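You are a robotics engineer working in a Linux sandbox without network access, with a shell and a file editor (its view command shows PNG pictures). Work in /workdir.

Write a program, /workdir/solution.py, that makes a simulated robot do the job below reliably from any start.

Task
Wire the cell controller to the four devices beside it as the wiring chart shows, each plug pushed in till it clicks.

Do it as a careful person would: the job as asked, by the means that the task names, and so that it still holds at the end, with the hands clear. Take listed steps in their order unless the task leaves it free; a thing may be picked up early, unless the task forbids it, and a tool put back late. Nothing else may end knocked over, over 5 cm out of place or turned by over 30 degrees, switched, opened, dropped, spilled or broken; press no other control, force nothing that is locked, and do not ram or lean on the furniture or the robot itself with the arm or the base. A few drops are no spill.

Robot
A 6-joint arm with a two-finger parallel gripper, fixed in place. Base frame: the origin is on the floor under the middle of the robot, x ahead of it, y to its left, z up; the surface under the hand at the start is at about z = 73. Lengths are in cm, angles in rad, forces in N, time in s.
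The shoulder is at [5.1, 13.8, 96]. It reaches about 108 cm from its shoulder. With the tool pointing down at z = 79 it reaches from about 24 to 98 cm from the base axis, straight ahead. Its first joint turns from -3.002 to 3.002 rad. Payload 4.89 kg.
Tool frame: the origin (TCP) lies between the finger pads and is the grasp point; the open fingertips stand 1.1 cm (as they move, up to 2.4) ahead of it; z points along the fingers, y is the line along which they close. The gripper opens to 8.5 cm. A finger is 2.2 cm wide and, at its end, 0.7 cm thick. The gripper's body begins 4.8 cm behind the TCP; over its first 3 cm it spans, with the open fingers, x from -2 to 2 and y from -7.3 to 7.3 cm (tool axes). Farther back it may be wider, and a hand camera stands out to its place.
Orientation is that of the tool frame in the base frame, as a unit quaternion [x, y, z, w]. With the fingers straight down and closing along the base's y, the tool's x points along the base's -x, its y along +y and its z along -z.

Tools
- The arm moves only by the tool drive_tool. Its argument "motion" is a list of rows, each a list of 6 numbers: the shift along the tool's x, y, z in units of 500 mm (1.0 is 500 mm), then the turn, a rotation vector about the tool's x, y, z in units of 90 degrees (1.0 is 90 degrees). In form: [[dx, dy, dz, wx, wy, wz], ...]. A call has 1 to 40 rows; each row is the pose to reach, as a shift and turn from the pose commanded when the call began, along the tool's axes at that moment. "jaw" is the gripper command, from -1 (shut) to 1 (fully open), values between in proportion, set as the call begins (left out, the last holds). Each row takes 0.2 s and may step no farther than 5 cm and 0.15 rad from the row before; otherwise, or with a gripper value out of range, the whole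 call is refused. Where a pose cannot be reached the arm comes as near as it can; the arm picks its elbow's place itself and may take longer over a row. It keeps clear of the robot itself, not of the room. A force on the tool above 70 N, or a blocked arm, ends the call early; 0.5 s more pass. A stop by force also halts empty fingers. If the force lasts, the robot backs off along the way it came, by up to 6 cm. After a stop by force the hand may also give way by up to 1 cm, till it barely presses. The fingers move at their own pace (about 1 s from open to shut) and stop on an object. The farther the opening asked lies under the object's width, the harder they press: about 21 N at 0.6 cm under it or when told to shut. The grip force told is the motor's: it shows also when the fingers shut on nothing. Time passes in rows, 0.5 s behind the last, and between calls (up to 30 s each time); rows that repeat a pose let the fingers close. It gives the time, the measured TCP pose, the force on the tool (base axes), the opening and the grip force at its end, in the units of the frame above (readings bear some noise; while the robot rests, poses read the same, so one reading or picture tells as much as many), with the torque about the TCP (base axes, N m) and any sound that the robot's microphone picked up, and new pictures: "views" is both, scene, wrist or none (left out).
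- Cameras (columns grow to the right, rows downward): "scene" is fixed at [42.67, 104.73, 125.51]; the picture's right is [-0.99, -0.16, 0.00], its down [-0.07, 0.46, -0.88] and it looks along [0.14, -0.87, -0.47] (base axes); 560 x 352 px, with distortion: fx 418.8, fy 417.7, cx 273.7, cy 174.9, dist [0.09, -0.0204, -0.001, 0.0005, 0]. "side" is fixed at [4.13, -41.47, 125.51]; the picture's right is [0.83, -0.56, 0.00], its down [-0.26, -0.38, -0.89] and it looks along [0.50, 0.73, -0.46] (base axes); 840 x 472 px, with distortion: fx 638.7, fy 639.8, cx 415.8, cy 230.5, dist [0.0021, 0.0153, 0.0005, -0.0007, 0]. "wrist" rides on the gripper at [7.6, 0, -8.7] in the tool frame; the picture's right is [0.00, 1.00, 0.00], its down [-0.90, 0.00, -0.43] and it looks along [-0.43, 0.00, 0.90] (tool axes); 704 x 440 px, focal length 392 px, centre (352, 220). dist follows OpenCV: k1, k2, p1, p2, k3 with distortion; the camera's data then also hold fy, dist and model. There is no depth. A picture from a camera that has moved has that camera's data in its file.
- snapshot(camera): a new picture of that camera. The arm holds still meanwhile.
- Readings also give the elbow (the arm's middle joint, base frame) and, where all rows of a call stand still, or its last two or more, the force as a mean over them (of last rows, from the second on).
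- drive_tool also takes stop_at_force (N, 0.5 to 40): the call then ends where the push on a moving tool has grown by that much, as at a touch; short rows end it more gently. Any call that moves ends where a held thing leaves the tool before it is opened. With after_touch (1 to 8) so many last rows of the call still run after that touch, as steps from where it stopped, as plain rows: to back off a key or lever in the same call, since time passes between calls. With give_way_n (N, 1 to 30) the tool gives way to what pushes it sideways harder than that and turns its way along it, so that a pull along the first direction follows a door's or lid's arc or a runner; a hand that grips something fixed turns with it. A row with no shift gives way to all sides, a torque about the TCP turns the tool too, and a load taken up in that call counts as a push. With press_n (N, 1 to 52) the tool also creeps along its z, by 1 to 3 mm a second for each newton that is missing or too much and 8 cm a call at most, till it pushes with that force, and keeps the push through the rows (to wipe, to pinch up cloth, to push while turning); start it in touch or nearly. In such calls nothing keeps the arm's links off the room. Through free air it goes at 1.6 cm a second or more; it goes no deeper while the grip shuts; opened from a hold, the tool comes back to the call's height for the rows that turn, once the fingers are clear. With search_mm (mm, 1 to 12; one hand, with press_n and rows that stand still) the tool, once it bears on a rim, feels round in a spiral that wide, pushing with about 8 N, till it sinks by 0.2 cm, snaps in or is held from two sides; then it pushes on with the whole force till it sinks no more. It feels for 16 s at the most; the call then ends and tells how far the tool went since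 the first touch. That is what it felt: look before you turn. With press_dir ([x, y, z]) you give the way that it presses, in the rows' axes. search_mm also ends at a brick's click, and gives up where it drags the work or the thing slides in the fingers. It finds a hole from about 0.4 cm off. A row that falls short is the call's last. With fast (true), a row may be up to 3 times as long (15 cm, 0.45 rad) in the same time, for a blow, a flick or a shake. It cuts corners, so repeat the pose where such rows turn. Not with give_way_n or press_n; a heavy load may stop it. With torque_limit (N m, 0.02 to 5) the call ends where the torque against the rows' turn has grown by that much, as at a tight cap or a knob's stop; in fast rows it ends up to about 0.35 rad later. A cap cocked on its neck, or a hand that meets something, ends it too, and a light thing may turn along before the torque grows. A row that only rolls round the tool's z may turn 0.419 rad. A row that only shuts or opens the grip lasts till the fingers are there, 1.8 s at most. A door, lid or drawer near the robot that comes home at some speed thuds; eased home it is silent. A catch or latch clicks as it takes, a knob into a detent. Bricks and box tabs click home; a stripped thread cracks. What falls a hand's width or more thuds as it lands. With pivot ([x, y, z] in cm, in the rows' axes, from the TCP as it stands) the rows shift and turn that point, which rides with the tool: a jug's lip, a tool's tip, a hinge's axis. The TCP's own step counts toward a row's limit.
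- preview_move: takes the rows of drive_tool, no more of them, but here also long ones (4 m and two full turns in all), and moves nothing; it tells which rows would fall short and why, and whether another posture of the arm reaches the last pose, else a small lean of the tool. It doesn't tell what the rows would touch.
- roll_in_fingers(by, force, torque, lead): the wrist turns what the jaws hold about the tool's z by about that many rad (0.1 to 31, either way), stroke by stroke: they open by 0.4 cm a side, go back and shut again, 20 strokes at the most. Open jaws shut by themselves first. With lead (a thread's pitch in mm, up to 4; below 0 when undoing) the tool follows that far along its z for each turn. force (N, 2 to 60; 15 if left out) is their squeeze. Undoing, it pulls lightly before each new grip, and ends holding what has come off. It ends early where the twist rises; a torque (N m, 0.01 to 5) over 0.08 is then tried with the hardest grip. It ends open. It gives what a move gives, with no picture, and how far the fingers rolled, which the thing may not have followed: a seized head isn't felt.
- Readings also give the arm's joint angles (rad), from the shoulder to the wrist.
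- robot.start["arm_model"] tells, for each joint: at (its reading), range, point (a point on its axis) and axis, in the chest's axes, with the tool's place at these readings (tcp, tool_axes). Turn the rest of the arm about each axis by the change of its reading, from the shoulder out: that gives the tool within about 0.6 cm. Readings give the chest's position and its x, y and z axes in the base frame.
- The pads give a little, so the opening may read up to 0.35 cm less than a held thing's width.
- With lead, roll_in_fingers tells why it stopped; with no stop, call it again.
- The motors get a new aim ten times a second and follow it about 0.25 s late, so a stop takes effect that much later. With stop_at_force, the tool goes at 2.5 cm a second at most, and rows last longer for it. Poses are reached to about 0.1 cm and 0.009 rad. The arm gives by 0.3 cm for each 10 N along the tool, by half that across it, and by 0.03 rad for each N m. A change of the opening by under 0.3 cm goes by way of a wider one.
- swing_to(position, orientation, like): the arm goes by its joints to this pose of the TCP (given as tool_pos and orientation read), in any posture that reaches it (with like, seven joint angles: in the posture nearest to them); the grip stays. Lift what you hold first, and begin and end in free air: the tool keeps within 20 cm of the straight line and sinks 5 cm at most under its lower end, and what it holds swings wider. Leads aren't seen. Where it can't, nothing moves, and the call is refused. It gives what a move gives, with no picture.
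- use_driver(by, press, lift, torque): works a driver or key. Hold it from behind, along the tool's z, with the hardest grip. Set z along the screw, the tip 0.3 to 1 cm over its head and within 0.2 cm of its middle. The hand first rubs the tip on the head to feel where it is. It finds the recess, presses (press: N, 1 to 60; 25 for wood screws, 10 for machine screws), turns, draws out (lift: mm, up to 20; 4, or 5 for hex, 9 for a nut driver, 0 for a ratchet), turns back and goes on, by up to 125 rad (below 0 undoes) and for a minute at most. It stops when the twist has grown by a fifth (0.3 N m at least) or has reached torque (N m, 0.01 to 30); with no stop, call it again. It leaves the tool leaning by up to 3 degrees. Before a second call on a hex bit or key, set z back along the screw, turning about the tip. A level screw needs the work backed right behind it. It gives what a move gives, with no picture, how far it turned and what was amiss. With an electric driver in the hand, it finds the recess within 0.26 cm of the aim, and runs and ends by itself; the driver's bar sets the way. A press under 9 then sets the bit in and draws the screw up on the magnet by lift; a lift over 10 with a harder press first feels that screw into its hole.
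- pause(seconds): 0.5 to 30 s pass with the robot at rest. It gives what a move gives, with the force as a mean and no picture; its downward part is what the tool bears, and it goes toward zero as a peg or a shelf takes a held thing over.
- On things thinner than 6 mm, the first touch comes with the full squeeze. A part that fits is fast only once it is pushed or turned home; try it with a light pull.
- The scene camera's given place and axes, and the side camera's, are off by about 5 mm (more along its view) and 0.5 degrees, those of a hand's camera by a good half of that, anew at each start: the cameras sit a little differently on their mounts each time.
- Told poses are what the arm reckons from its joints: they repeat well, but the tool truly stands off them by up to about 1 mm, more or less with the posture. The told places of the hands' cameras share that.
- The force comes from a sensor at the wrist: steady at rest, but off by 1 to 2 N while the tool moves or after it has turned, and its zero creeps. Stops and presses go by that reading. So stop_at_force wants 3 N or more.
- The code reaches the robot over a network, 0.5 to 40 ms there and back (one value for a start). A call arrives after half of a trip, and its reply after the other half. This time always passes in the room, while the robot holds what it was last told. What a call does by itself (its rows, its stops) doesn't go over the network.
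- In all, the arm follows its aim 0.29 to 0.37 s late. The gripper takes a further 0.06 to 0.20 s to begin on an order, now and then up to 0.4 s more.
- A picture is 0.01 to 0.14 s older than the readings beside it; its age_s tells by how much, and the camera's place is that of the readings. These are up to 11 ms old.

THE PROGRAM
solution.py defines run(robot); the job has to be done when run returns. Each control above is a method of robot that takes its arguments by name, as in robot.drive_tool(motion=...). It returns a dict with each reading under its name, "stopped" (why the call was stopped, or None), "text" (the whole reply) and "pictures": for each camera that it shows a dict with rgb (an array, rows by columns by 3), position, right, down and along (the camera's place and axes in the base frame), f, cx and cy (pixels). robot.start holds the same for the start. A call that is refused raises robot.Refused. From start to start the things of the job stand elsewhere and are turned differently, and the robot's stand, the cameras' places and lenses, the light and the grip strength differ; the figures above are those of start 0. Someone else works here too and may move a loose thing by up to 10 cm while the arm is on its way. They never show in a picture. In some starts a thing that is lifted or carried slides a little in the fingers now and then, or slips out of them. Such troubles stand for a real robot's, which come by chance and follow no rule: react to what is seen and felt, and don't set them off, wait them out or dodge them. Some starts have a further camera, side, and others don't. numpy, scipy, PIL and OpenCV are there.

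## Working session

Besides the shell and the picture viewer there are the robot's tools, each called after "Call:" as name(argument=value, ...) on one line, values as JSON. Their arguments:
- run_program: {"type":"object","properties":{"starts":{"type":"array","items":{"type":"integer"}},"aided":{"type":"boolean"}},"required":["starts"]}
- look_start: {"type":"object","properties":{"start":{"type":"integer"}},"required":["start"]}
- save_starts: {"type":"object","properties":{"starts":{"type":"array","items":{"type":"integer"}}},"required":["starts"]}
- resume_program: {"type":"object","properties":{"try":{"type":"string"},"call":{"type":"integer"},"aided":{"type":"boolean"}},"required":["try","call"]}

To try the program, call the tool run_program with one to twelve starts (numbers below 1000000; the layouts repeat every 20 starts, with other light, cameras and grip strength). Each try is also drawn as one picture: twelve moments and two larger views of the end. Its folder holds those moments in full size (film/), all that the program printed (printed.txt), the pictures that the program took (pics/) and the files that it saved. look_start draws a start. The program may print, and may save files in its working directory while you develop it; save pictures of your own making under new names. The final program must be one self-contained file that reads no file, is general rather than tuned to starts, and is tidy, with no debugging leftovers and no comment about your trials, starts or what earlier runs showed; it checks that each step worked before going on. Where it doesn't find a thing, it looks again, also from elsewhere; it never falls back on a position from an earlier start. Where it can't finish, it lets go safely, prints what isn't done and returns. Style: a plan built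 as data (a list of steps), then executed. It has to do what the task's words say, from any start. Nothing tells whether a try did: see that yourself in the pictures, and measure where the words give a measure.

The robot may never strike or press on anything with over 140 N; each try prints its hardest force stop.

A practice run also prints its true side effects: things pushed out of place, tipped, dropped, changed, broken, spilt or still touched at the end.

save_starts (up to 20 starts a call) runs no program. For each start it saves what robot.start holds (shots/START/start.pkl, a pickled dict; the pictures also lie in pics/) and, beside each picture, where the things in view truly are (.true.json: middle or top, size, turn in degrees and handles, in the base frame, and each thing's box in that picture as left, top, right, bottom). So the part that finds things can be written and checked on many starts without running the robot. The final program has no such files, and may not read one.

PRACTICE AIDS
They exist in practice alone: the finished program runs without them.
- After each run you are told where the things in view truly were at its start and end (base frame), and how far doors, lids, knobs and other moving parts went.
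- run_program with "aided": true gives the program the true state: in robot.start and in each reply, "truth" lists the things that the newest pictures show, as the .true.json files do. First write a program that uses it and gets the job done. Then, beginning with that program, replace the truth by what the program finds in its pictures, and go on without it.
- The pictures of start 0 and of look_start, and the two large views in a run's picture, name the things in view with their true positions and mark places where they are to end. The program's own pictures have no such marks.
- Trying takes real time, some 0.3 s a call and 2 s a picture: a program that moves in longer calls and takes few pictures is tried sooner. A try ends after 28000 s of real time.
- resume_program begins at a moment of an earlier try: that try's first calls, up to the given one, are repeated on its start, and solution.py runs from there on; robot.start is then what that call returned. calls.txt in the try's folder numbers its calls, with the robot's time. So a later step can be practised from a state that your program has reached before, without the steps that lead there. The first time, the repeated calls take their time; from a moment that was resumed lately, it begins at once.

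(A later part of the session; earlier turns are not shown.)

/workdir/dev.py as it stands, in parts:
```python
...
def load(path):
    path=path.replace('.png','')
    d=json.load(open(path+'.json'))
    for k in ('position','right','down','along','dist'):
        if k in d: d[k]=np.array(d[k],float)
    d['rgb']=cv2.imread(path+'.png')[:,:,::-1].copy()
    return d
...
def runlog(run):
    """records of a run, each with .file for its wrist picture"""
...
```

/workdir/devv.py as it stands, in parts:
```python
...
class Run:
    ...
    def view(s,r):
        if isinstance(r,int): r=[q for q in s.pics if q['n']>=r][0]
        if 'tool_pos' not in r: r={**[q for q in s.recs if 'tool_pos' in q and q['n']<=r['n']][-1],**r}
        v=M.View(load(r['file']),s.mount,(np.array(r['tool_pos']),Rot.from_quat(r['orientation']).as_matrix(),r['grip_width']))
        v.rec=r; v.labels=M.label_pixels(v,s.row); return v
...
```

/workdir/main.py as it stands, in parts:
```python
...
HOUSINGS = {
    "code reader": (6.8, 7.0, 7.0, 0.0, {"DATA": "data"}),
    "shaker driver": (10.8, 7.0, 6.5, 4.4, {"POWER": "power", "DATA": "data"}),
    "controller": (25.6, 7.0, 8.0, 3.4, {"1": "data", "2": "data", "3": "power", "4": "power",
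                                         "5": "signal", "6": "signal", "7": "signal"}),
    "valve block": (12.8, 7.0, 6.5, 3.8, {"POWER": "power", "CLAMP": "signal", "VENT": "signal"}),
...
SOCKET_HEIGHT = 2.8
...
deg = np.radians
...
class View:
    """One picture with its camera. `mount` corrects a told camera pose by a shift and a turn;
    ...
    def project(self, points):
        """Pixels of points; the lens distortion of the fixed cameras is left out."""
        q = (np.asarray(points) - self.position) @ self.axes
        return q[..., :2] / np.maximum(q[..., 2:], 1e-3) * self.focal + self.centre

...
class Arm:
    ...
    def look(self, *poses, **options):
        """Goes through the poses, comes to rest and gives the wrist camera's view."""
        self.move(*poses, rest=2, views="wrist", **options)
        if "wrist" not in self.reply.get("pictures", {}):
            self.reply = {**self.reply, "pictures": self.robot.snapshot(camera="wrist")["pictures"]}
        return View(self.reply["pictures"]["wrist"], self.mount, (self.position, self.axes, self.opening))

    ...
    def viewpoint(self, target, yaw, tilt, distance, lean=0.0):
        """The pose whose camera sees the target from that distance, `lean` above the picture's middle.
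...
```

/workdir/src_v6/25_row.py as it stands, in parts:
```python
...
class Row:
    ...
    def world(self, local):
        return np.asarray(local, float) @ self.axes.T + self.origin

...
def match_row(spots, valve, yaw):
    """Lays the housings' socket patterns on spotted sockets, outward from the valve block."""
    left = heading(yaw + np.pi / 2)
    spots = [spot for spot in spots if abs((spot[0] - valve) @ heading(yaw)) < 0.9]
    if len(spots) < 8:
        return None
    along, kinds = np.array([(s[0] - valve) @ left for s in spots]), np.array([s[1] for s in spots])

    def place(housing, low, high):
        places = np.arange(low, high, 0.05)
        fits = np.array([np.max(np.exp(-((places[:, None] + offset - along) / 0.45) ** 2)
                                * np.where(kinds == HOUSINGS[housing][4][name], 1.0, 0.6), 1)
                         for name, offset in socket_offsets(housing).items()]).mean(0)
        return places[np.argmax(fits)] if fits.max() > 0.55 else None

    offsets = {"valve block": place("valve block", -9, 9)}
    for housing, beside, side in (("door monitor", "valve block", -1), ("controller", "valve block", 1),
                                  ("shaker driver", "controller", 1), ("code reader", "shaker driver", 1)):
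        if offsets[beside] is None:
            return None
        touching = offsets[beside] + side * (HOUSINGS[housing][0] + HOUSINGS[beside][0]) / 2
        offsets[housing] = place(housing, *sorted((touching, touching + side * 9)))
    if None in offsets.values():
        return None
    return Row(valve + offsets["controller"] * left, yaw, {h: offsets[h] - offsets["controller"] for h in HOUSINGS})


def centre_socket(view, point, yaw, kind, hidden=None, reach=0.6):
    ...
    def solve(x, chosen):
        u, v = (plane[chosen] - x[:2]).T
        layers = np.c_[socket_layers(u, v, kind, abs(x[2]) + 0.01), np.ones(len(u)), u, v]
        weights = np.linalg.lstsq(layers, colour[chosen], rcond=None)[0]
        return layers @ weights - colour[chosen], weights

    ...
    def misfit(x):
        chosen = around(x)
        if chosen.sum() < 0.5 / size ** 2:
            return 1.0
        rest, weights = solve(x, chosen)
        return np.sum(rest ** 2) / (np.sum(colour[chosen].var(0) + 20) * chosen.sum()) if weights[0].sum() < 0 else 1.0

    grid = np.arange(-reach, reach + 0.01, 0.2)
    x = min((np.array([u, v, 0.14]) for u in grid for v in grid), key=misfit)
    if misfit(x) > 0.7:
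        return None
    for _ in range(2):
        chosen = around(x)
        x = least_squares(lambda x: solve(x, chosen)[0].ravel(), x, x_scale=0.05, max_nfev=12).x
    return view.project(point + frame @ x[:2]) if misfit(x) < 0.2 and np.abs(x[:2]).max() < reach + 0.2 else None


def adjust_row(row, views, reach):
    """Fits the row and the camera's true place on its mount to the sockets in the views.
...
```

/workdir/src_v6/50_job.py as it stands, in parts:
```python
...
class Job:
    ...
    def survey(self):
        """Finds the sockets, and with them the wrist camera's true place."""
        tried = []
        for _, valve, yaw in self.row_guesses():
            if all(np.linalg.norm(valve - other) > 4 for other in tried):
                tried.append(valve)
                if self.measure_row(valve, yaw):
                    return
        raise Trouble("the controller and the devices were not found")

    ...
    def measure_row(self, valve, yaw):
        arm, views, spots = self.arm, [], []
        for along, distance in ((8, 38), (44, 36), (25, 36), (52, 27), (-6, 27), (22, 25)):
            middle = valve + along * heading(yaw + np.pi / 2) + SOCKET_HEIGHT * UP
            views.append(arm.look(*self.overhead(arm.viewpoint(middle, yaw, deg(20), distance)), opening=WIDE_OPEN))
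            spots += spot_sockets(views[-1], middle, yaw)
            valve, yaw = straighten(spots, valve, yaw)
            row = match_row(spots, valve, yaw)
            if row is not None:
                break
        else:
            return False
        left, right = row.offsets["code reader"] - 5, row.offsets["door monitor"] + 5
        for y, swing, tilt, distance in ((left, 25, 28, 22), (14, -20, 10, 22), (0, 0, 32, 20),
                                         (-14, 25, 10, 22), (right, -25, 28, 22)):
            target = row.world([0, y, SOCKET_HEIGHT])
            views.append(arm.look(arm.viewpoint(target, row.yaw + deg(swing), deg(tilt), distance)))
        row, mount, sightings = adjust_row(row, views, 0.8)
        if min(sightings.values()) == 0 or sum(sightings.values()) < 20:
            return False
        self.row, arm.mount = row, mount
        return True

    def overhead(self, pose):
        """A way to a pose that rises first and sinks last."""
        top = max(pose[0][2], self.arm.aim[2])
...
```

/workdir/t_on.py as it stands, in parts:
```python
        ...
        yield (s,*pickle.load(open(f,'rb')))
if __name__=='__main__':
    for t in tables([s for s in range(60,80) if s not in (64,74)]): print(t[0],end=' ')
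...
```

```bash
cd /workdir && python - <<'E'
import re
p='src/25_row.py'; s=open(p).read()
s=s.replace("""        x = least_squares(lambda x: solve(x, chosen)[0].ravel(), x, x_scale=0.05, max_nfev=12).x
    return view.project(point + frame @ x[:2]) if misfit(x) < 0.2 and np.abs(x[:2]).max() < reach + 0.2 else None
""","""        x = least_squares(lambda x: solve(x, chosen)[0].ravel(), x, x_scale=0.05, max_nfev=12).x
    found = misfit(x) < 0.4 and np.abs(x[:2]).max() < reach + 0.2 and abs(x[2]) < 0.25
    return view.project(point + frame @ x[:2]) if found else None
""")
open(p,'w').write(s)
p='src/50_job.py'; s=open(p).read()
s=s.replace("""            if all(np.linalg.norm(valve - other) > 4 for other in tried):
""","""            if sum(np.linalg.norm(valve - other) < 4 for other in tried) < 2:
""")
s=s.replace("""        row, mount, sightings = adjust_row(row, views, 0.8)
        if min(sightings.values()) == 0 or sum(sightings.values()) < 20:
            return False
""","""        row, mount, sightings = adjust_row(row, views, 0.8)
        for housing, swing in itertools.product([h for h in HOUSINGS if sightings[h] < 2], deg([-15, 15])):
            target = row.world([0, row.offsets[housing], SOCKET_HEIGHT])
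            views.append(arm.look(arm.viewpoint(target, row.yaw + swing, deg(24), 23)))
        row, mount, sightings = adjust_row(row, views, 0.8)
        if min(sightings.values()) == 0 or sum(sightings.values()) < 20:
            return False
""")
open(p,'w').write(s)
E
./build.sh exp_log.py exp_dev.py
cat > t_s3.py <<'E'
from devv import *
import sys,os,time
from multiprocessing import Pool
def one(d):
    recs=runlog(os.path.basename(d)); notes=[r for r in recs if 'note' in r and 'row' in r['note']]
    pics=[r for r in recs if 'file' in r and r.get('tag')=='survey']
    if not notes: return d,'no row'
    n=notes[0]['note']; old=M.Row(np.array(n['row'][0]),n['row'][1],n['row'][2])
    W=[M.View(load(r['file'])) for r in pics]
    rng=np.random.default_rng(1)
    row=M.Row(old.origin+[.2,-.2,0],old.yaw,{h:o+(rng.normal(0,.2) if h!='controller' else 0) for h,o in old.offsets.items()})
    t=time.time()
    row,m,s=M.adjust_row(row,W,0.8); row,m,s2=M.adjust_row(row,W,0.8)
    f=lambda r:[round(r.offsets[h]-c,2) for h,c in zip(M.HOUSINGS,(33.5,21.5,0,-22.5,-35.5)) if c]
    return f"{d[5:]} d{(row.origin-old.origin).round(2)} z{row.origin[2]:.2f} dm{np.abs(m-np.array(n['mount']))[:3].max():.2f} old{f(old)} new{f(row)} {list(s.values())} {list(s2.values())} {time.time()-t:.0f}s".replace('np.float64','').replace('np.int64','').replace('(','').replace(')','')
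if __name__=='__main__':
    with Pool(2) as p:
        for r in p.imap(one,sorted(glob.glob('runs/02[45]_start*'))): print(r)
E
OMP_NUM_THREADS=1 python t_s3.py
```

```text
024_start102 d[-0. -0.  0.] z73.00 dm0.00 old[-0.01, -0.01, -0.01, 0.01] new[-0.01, -0.01, -0.01, 0.01] [2, 6, 33, 9, 2] [2, 6, 33, 9, 2] 4s
024_start108 d[-0. -0. -0.] z73.05 dm0.00 old[0.01, 0.01, -0.01, -0.03] new[0.01, 0.01, -0.01, -0.03] [2, 6, 33, 9, 2] [2, 6, 33, 9, 2] 4s
024_start110 d[ 0. -0.  0.] z72.98 dm0.00 old[-0.04, -0.01, 0.02, 0.04] new[-0.04, -0.01, 0.02, 0.05] [2, 6, 29, 9, 2] [2, 6, 32, 9, 2] 4s
024_start111 d[-0. -0. -0.] z73.02 dm0.00 old[-0.02, -0.0, -0.01, 0.01] new[-0.02, -0.0, -0.01, 0.01] [2, 6, 25, 6, 2] [2, 6, 32, 9, 2] 4s
024_start112 d[-0.  0. -0.] z73.09 dm0.00 old[-0.02, 0.0, 0.02, 0.01] new[-0.02, 0.0, 0.02, 0.01] [2, 6, 33, 9, 2] [2, 6, 34, 9, 2] 4s
024_start113 d[-0.   -0.01 -0.  ] z72.95 dm0.01 old[0.0, 0.02, -0.04, -0.08] new[0.0, 0.02, -0.04, -0.06] [2, 6, 27, 9, 2] [2, 6, 32, 9, 2] 4s
024_start115 d[ 0. -0.  0.] z73.06 dm0.00 old[-0.01, -0.01, -0.02, -0.02] new[-0.01, -0.01, -0.01, -0.02] [2, 6, 34, 9, 2] [2, 6, 35, 9, 2] 4s
024_start116 d[ 0.01 -0.02  0.01] z73.08 dm0.02 old[-0.01, -0.01, 0.01, -0.0] new[0.0, -0.0, 0.02, 0.0] [2, 6, 22, 9, 2] [2, 6, 34, 9, 2] 4s
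025_start120 d[ 0.01 -0.   -0.  ] z73.07 dm0.00 old[-0.03, -0.01, 0.02, -0.02] new[-0.03, -0.01, 0.02, -0.01] [2, 7, 33, 9, 2] [2, 7, 33, 9, 2] 4s
025_start121 d[0.01 0.   0.02] z73.08 dm0.02 old[-0.02, -0.02, 0.02, -0.02] new[-0.02, -0.01, 0.02, 0.01] [2, 7, 33, 9, 2] [2, 7, 33, 9, 2] 4s
025_start123 d[ 0. -0.  0.] z73.05 dm0.01 old[-0.01, -0.0, 0.03, 0.03] new[-0.01, 0.0, 0.03, 0.03] [2, 6, 33, 9, 2] [2, 6, 32, 9, 2] 4s
025_start125 d[-0.    0.   -0.01] z73.05 dm0.01 old[0.01, -0.0, 0.02, 0.01] new[0.01, -0.0, 0.01, 0.01] [2, 6, 33, 9, 2] [2, 6, 33, 9, 2] 4s
025_start126 d[0. 0. 0.] z73.03 dm0.00 old[-0.01, -0.01, -0.01, -0.03] new[-0.01, -0.01, -0.01, -0.03] [2, 5, 30, 9, 2] [2, 6, 32, 9, 2] 4s
025_start127 d[-0. -0.  0.] z73.05 dm0.00 old[0.02, 0.02, -0.0, -0.01] new[0.02, 0.02, -0.0, -0.01] [2, 6, 32, 9, 2] [2, 6, 33, 9, 2] 4s
025_start128 d[-0. -0.  0.] z73.00 dm0.00 old[-0.02, -0.01, -0.0, -0.0] new[-0.02, -0.01, -0.0, -0.0] [2, 6, 34, 9, 2] [2, 6, 34, 9, 2] 4s
025_start129 d[-0. -0.  0.] z73.03 dm0.00 old[0.02, 0.0, -0.01, -0.03] new[0.02, 0.0, -0.01, -0.03] [2, 6, 31, 9, 2] [2, 6, 34, 9, 2] 4s
('runs/025_start135', 'no row')
025_start137 d[-0. -0.  0.] z73.08 dm0.00 old[-0.0, 0.0, 0.02, 0.01] new[-0.0, 0.0, 0.02, 0.02] [2, 6, 33, 9, 2] [2, 6, 34, 9, 2] 4s
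025_start138 d[0.   0.01 0.02] z73.07 dm0.01 old[-0.02, -0.02, -0.0, -0.01] new[-0.01, -0.01, -0.0, 0.0] [2, 6, 34, 9, 2] [2, 6, 33, 9, 2] 4s
025_start139 d[-0.   -0.01  0.  ] z73.14 dm0.00 old[-0.0, -0.02, -0.01, -0.01] new[-0.0, -0.02, -0.01, -0.01] [2, 6, 32, 9, 2] [2, 6, 33, 9, 2] 4s
```

```bash
cd /workdir; cat src/30_sight.py src/35_plugs.py
```

```text
# ---------------------------------------------------------------- what each pixel shows

UNKNOWN, TABLE = len(LEADS), len(LEADS) + 1

# log(red / green) and log(blue / green), less the table's, from sheen to shade.
CHROMA = {
    "blue": [(-0.05, 0.38), (-0.4, 0.65)],
    "green": [(-0.18, -0.3), (-0.8, -0.7)],
    "red": [(0.75, -0.05), (1.6, -0.15)],
    "orange": [(0.55, -0.42), (0.85, -0.8), (1.0, -1.5)],
    "black": [(0.25, 0.0), (0.36, 0.0)],
    "purple": [(0.55, 0.55), (0.8, 0.9)],
    "yellow": [(0.25, -0.55), (0.42, -1.6)],
}
TABLE_CHROMA = np.array([-0.22, -0.02])
CORNERS = np.array(list(itertools.product((-1.0, 1.0), repeat=3)))


def box(low, high):
    return (np.add(low, high) + CORNERS * np.subtract(high, low)) / 2


def fill(low, high, spacing=0.5):
    sides = [np.linspace(a, b, int((b - a) / spacing) + 2) for a, b in zip(low, high)]
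    return np.stack(np.meshgrid(*sides), -1).reshape(-1, 3)


def fingertip(opening):
    """How far the fingertips stand ahead of the TCP."""
    return np.interp(opening, [0, 2, 3.2, 5.5, WIDE_OPEN], [2.4, 2.4, 2.31, 1.95, 1.07])


def finger_boxes(opening):
    """Pad, finger and linkage of one side as (low, high) in the tool frame; the other side mirrors it."""
    y, z = opening / 2, fingertip(opening)
    return [((-1.1, y, z - 3.8), (1.1, y + 0.75, z)),
            ((-0.9, y + 0.5, z - 3.8), (0.9, y + 1.45, z - 1.3)),
            ((-2.0, y, z - 9.0), (2.0, y + 4.2, z - 4.3)),
            ((-1.4, y, z - 5.0), (1.4, y + 2.2, z - 3.4))]


def housing_box(row, housing):
    width, depth, height = HOUSINGS[housing][:3]
    return (0, row.offsets[housing] - width / 2, 0), (depth, row.offsets[housing] + width / 2, height)


def outline(view, solids, margin=0):
    """The mask of convex solids, each given by its corners."""
    mask = np.zeros(view.rgb.shape[:2], np.uint8)
    for corners in solids:
        corners = corners[view.depth(corners) > 0.5]
        if len(corners) > 2:
            cv2.fillConvexPoly(mask, cv2.convexHull(np.round(view.project(corners)).astype(np.int32)), 1)
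    return grow(mask, margin)


def grow(mask, pixels):
    disc = cv2.getStructuringElement(cv2.MORPH_ELLIPSE, (2 * pixels + 1,) * 2)
    return cv2.dilate(mask.astype(np.uint8), disc) > 0


def solid(mask, pixels):
    """The parts of a mask that are at least that wide."""
    return cv2.morphologyEx(mask.astype(np.uint8), cv2.MORPH_OPEN, np.ones((pixels, pixels), np.uint8)) > 0


def gripper_outline(view, margin):
    position, axes, opening = view.tool
    return outline(view, [box(*b) * [1, side, 1] @ axes.T + position
                          for b in finger_boxes(opening) for side in (-1, 1)], margin)


@functools.cache
def chroma_table():
    """The nearest of the leads' colours and the table's, for chroma from -2 to 2 in steps of 0.01."""
    grid = np.stack(np.meshgrid(*[np.linspace(-2, 2, 401)] * 2, indexing="ij"), -1)
    distances = [np.min([np.linalg.norm(grid - p, axis=-1) for a, b in itertools.pairwise(CHROMA[lead])
                         for p in np.linspace(a, b, 12)], 0) for lead in LEADS]
    return np.argmin(distances + [np.full(grid.shape[:2], 9.0), np.linalg.norm(grid, axis=-1)], 0).astype(np.uint8)


def undo_glare(labels, rgb, table, level):
    """Tells orange from yellow and blue from the table by differences of the channels, which glare leaves alone."""
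    balanced = np.exp(rgb[..., [0, 2]] + TABLE_CHROMA - table)
    red, blue = np.moveaxis(balanced - np.exp(rgb[..., [1]]) - np.exp(level) * np.expm1(TABLE_CHROMA), -1, 0)
    orange, yellow = LEADS.index("orange"), LEADS.index("yellow")
    warm = np.isin(labels, [orange, yellow]) & (rgb[..., 1] > level) & grow(rgb[..., 0] > np.log(235), 5)
    labels[warm] = np.where(-blue > 1.4 * red, yellow, orange)[warm]
    bluish = rgb[..., 2] - rgb[..., 1] > max(table[1], 0) + np.where(rgb[..., 2] > np.log(245), 0.07, 0.14)
    labels[(labels == TABLE) & bluish & (rgb[..., 1] > level - 0.3)] = LEADS.index("blue")


def label_pixels(view, row):
    """For each pixel of a wrist picture the lead it shows, TABLE or UNKNOWN."""
    rgb = np.log(cv2.GaussianBlur(view.rgb.astype(np.float32), (0, 0), 0.7) + 4)
    chroma = rgb[..., [0, 2]] - rgb[..., [1]]
    fingers = gripper_outline(view, 5)
    housings = outline(view, [row.world(box(*housing_box(row, h))) for h in HOUSINGS], 2)
    open_view = ~fingers & ~housings
    table = TABLE_CHROMA
    for radius in (0.2, 0.12, 0.08):
        near = open_view & (np.linalg.norm(chroma - table, axis=-1) < radius)
        table = np.median(chroma[near], 0) if near.any() else table
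    index = np.clip(np.round((chroma - table + 2) * 100), 0, 400).astype(int)
    labels = chroma_table()[index[..., 0], index[..., 1]]
    level = np.percentile(rgb[near, 1], 60) if near.any() else 9
    undo_glare(labels, rgb, table, level)
    black = labels == LEADS.index("black")
    doubtful = grow((labels < UNKNOWN) & ~black, 2) | (rgb[..., 1] > level)     # colour fringes, metal
    labels[black & doubtful] = UNKNOWN
    light = rgb.max(-1)
    valley = light < cv2.morphologyEx(light, cv2.MORPH_CLOSE, np.ones((11, 11), np.uint8)) + np.log(0.5)
    labels[solid(valley & (np.ptp(rgb, axis=-1) < 0.75) & (labels != TABLE), 3)] = LEADS.index("black")
    black = solid(black & ~doubtful & open_view, 2)
    shade = rgb[..., 1] - cv2.morphologyEx(rgb[..., 1], cv2.MORPH_CLOSE, np.ones((61, 61), np.uint8))
    labels[(labels == TABLE) & grow(black, 11) & (shade < np.log(0.6))] = UNKNOWN   # black sides mirror the table
    top = np.zeros_like(labels)
    cv2.fillConvexPoly(top, cv2.convexHull(np.argwhere(solid(labels == TABLE, 9) | fingers)[:, ::-1].astype(np.int32)), 1)
    labels[grow(top == 0, 5) & (labels == LEADS.index("black"))] = UNKNOWN          # the floor
    labels[fingers | (housings & np.isin(labels, [TABLE, LEADS.index("black")]))] = UNKNOWN
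    for housing, lead in (("valve block", "blue"), ("door monitor", "yellow")):
        alike = outline(view, [row.world(box(*housing_box(row, housing)))], 4)
        labels[alike & (labels == LEADS.index(lead))] = UNKNOWN
    return labels


# ---------------------------------------------------------------- plugs

@dataclass
class Plug:
    lead: str
    centre: np.ndarray
    axes: np.ndarray
    match: float = 0.0      # how well its outline fits the pictures, up to 1

    @property
    def yaw(self):
        return np.arctan2(self.axes[1, 0], self.axes[0, 0])

    def world(self, local):
        return np.asarray(local, float) @ self.axes.T + self.centre

    def local(self, world):
        return (np.asarray(world, float) - self.centre) @ self.axes


def rod(x0, radius0, x1, radius1):
    angles = np.arange(8) * np.pi / 4
    return np.array([[x, r * np.cos(a), r * np.sin(a)] for x, r in ((x0, radius0), (x1, radius1)) for a in angles])


def plug_solids(lead):
    """Body, strain relief and metal tip in the plug's frame."""
    tip = (0.6, 0.4) if KIND[lead] == "data" else (0.28, 0.28)
    rounded = np.concatenate([CORNERS * (BODY - 0.1 * (1 - e)) for e in np.eye(3)])
    return (rounded, rod(-BODY[0], 0.4, -BODY[0] - RELIEF, 0.28),
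            box((BODY[0], -tip[0], -tip[1]), (BODY[0] + TIP[KIND[lead]], *tip)))


def edge_distance(view, corners, pixels):
    """How many pixels each pixel lies outside the outline of a convex solid."""
    points = view.project(corners)
    points = points[cv2.convexHull(points.astype(np.float32), returnPoints=False).ravel()]
    edges = np.roll(points, -1, 0) - points
    normals = unit(np.c_[edges[:, 1], -edges[:, 0]])
    return np.max(pixels @ normals.T - np.sum(points * normals, 1), 1)


def fit_plug(plug, views, doubt):
    """Fits the plug's outline to the views; `doubt` is the spread allowed to its shift and its turn,
    along and about its own axes."""
    own = LEADS.index(plug.lead)
    body, relief, tip = plug_solids(plug.lead)
    free = np.flatnonzero(doubt)
    spread = np.r_[np.asarray(doubt, float)[free], 0.6]

    def moved(x):
        change = np.zeros(6)
        change[free] = x[:-1]
        return Plug(plug.lead, plug.world(change[:3]), plug.axes @ rotation(change[3:]))

    def outside(trial, view, pixels):
        return np.minimum(*(edge_distance(view, trial.world(s), pixels) for s in (body, relief)))

    def evidence(trial, band):
        for view in views:
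            scale = view.focal[0] / view.depth(trial.centre)
            if not view.inside(trial.centre, -scale):
                continue
            span = int(3.2 * scale)
            pixels = np.mgrid[-span:span, -span:span].reshape(2, -1).T + view.project(trial.centre).astype(int)
            pixels = pixels[np.all((pixels >= 0) & (pixels < view.labels.shape[::-1]), 1)]
            labels = view.labels[pixels[:, 1], pixels[:, 0]]
            distance = outside(trial, view, pixels) / scale
            metal = (edge_distance(view, trial.world(tip), pixels) < 0.12 * scale) & (plug.lead == "black")
            cable = edge_distance(view, trial.world(rod(-2.2, 0.35, -3.5, 0.6)), pixels) < 0
            chosen = (np.abs(distance) < band) & np.isin(labels, [own, TABLE]) & ~metal & ~cable
            yield view, pixels[chosen], labels[chosen] == own, scale, distance[chosen]

    def errors(x, seen, softness):
        trial = moved(x)
        return np.concatenate([(0.5 - 0.5 * np.tanh((outside(trial, view, pixels) - x[-1]) / (softness * scale)) - lit)
                               * 15 / scale for view, pixels, lit, scale, _ in seen] + [x / spread * 0.7])

    x = np.zeros(len(spread))
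    for band, softness in ((0.6, 0.16), (0.3, 0.07)):
        x = least_squares(errors, x, args=(list(evidence(moved(x), band)), softness), x_scale=spread,
                          max_nfev=10, ftol=1e-3).x
    found = moved(x)
    seen = list(evidence(found, 0.45))
    if seen:
        lit = np.concatenate([s[2] for s in seen])
        distance = np.concatenate([s[4] - np.clip(x[-1], -1, 1.5) / s[3] for s in seen])
        inner, outer = lit[distance < -0.08], lit[distance > 0.08]
        found.match = inner.sum() / (len(inner) + 20) - outer.sum() / (len(outer) + 20)
    return found


AREA = (-38, -56), (1, 48)                      # where loose leads may lie, in the row frame
LYING = (0.5, 0.5, 0.0, 0.0, 0.0, 0.3)          # doubts: flat on the table,
PROPPED = (0.5, 0.5, 0.3, 0.3, 0.2, 0.3)        # or resting on a lead


def sketch_plugs(views, row, lead):
    """Places where the views show something of a loose plug's colour and shape, best first."""
    cell = 0.15
    seen = np.concatenate([row.local(v.hit(np.argwhere(v.labels == LEADS.index(lead))[::7, ::-1], row.origin))
                           for v in views])
    seen = seen[np.all((seen[:, :2] > AREA[0]) & (seen[:, :2] < AREA[1]), 1)]
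    if len(seen) < 20:
        return []
    low, high = seen.min(0) - 2.5, seen.max(0) + 2.5
    x, y = np.meshgrid(np.arange(low[0], high[0], cell), np.arange(low[1], high[1], cell))
    own, table = [], []
    for view, z in itertools.product(views, (0.45, 1.15)):
        points = row.world(np.stack([x, y, np.full_like(x, z)], -1))
        own.append(view.sample(np.float32(view.labels == LEADS.index(lead)), points))
        table.append(view.sample(np.float32(view.labels == TABLE), points))
    empty = np.max(table, 0)
    filled = np.float32(np.minimum(np.sum(own, 0) / np.maximum(np.sum(own, 0) + np.sum(table, 0), 1.5), 1 - empty))
    i, j = np.meshgrid(*[np.arange(-20, 21) * cell] * 2)
    yaws, scores = np.arange(0, 2 * np.pi, deg(10)), []
    for yaw in yaws:
        u, v = i * np.cos(yaw) + j * np.sin(yaw), np.abs(j * np.cos(yaw) - i * np.sin(yaw))
        body = (np.abs(u) < 1.3) & (v < 0.7)
        relief = (u < -1.6) & (u > -2.8) & (v < 0.2)
        around = (np.abs(u) < 2.1) & (v < 1.45) & ((np.abs(u) > 1.6) | (v > 1.0)) & ~((u < 0) & (v < 0.5))
        inside = 0.85 * body / body.sum() + 0.15 * relief / relief.sum()
        around = np.float32(around / around.sum())
        scores.append(cv2.filter2D(filled, -1, np.float32(inside - 0.5 * around))
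                      - cv2.filter2D(empty, -1, np.float32(0.5 * inside))
                      + np.minimum(cv2.filter2D(empty, -1, around) - 0.5, 0))
    best = np.max(scores, 0) * (x < -0.7)
    plugs = []
    while len(plugs) < 3 and best.max() > 0.45:
        peak = np.unravel_index(np.argmax(best), best.shape)
        yaw = row.yaw + yaws[np.argmax([s[peak] for s in scores])]
        plugs.append(Plug(lead, row.world([x[peak], y[peak], BODY[2]]), turn("z", yaw), best[peak]))
        best[np.hypot(x - x[peak], y - y[peak]) < 1.5] = 0
    return plugs


def without(views, lead, solids):
    """The views with the lead's colour blanked where the solids are."""
    blanked = [copy.copy(view) for view in views]
    for view in blanked:
        covered = outline(view, solids, 3) & (view.labels == LEADS.index(lead))
        view.labels = np.where(covered, UNKNOWN, view.labels)
    return blanked


def solids_of(plugs):
    return [plug.world(part) for plug in plugs for part in plug_solids(plug.lead)]


def find_plugs(views, row, lead, count):
    """Up to `count` loose plugs of the lead, fitted to the views. The cable tells back from front."""
    def merit(plug):
        return plug.match + 0.05 * trace_cable(plug, views, row, 6)[1].sum()

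    plugs = []
    for _ in range(count):
        rest = without(views, lead, solids_of(plugs))
        sketches = sketch_plugs(rest, row, lead)[:2]
        fits = []
        for sketch, swing in itertools.product(sketches, (0, np.pi, deg(20), -deg(20))):
            if not fits or max(f[0] for f in fits) < 1.2:
                plug = fit_plug(Plug(lead, sketch.centre, sketch.axes @ turn("z", swing)), rest, LYING)
                fits.append((merit(plug), plug))
        if fits:
            plugs.append(max(fits, key=lambda f: f[0])[1])
    for k in list(range(len(plugs))) * len(plugs):
        rest = without(views, lead, solids_of(plugs[:k] + plugs[k + 1:]))
        plugs[k] = fit_plug(plugs[k], rest, LYING)
    return [plug for plug in plugs if plug.match > 0.75]


def settle_plug(plug, views, row):
    """The best fit of a plug: flat on the table, unless the views clearly show it propped up."""
    flat = fit_plug(Plug(plug.lead, np.r_[plug.centre[:2], row.origin[2] + BODY[2]], turn("z", plug.yaw)), views, LYING)
    propped = fit_plug(flat, views, PROPPED)
    rise = propped.centre[2] - flat.centre[2]
    clearly = rise > 0.15 or rise > 0.03 and abs(propped.axes[2, 0]) > deg(3.5)
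    return propped if clearly and propped.match > flat.match - 0.005 else flat


def plug_has_left(plug, view):
    """Whether the view shows the table where the plug was, or none of its colour."""
    labels = view.sample(view.labels, plug.world(fill(-0.7 * BODY, 0.7 * BODY, 0.2))[None], UNKNOWN, cv2.INTER_NEAREST)
    return np.mean(labels == TABLE) > 0.15 or np.mean(labels == LEADS.index(plug.lead)) < 0.1 * np.mean(labels != UNKNOWN)
```

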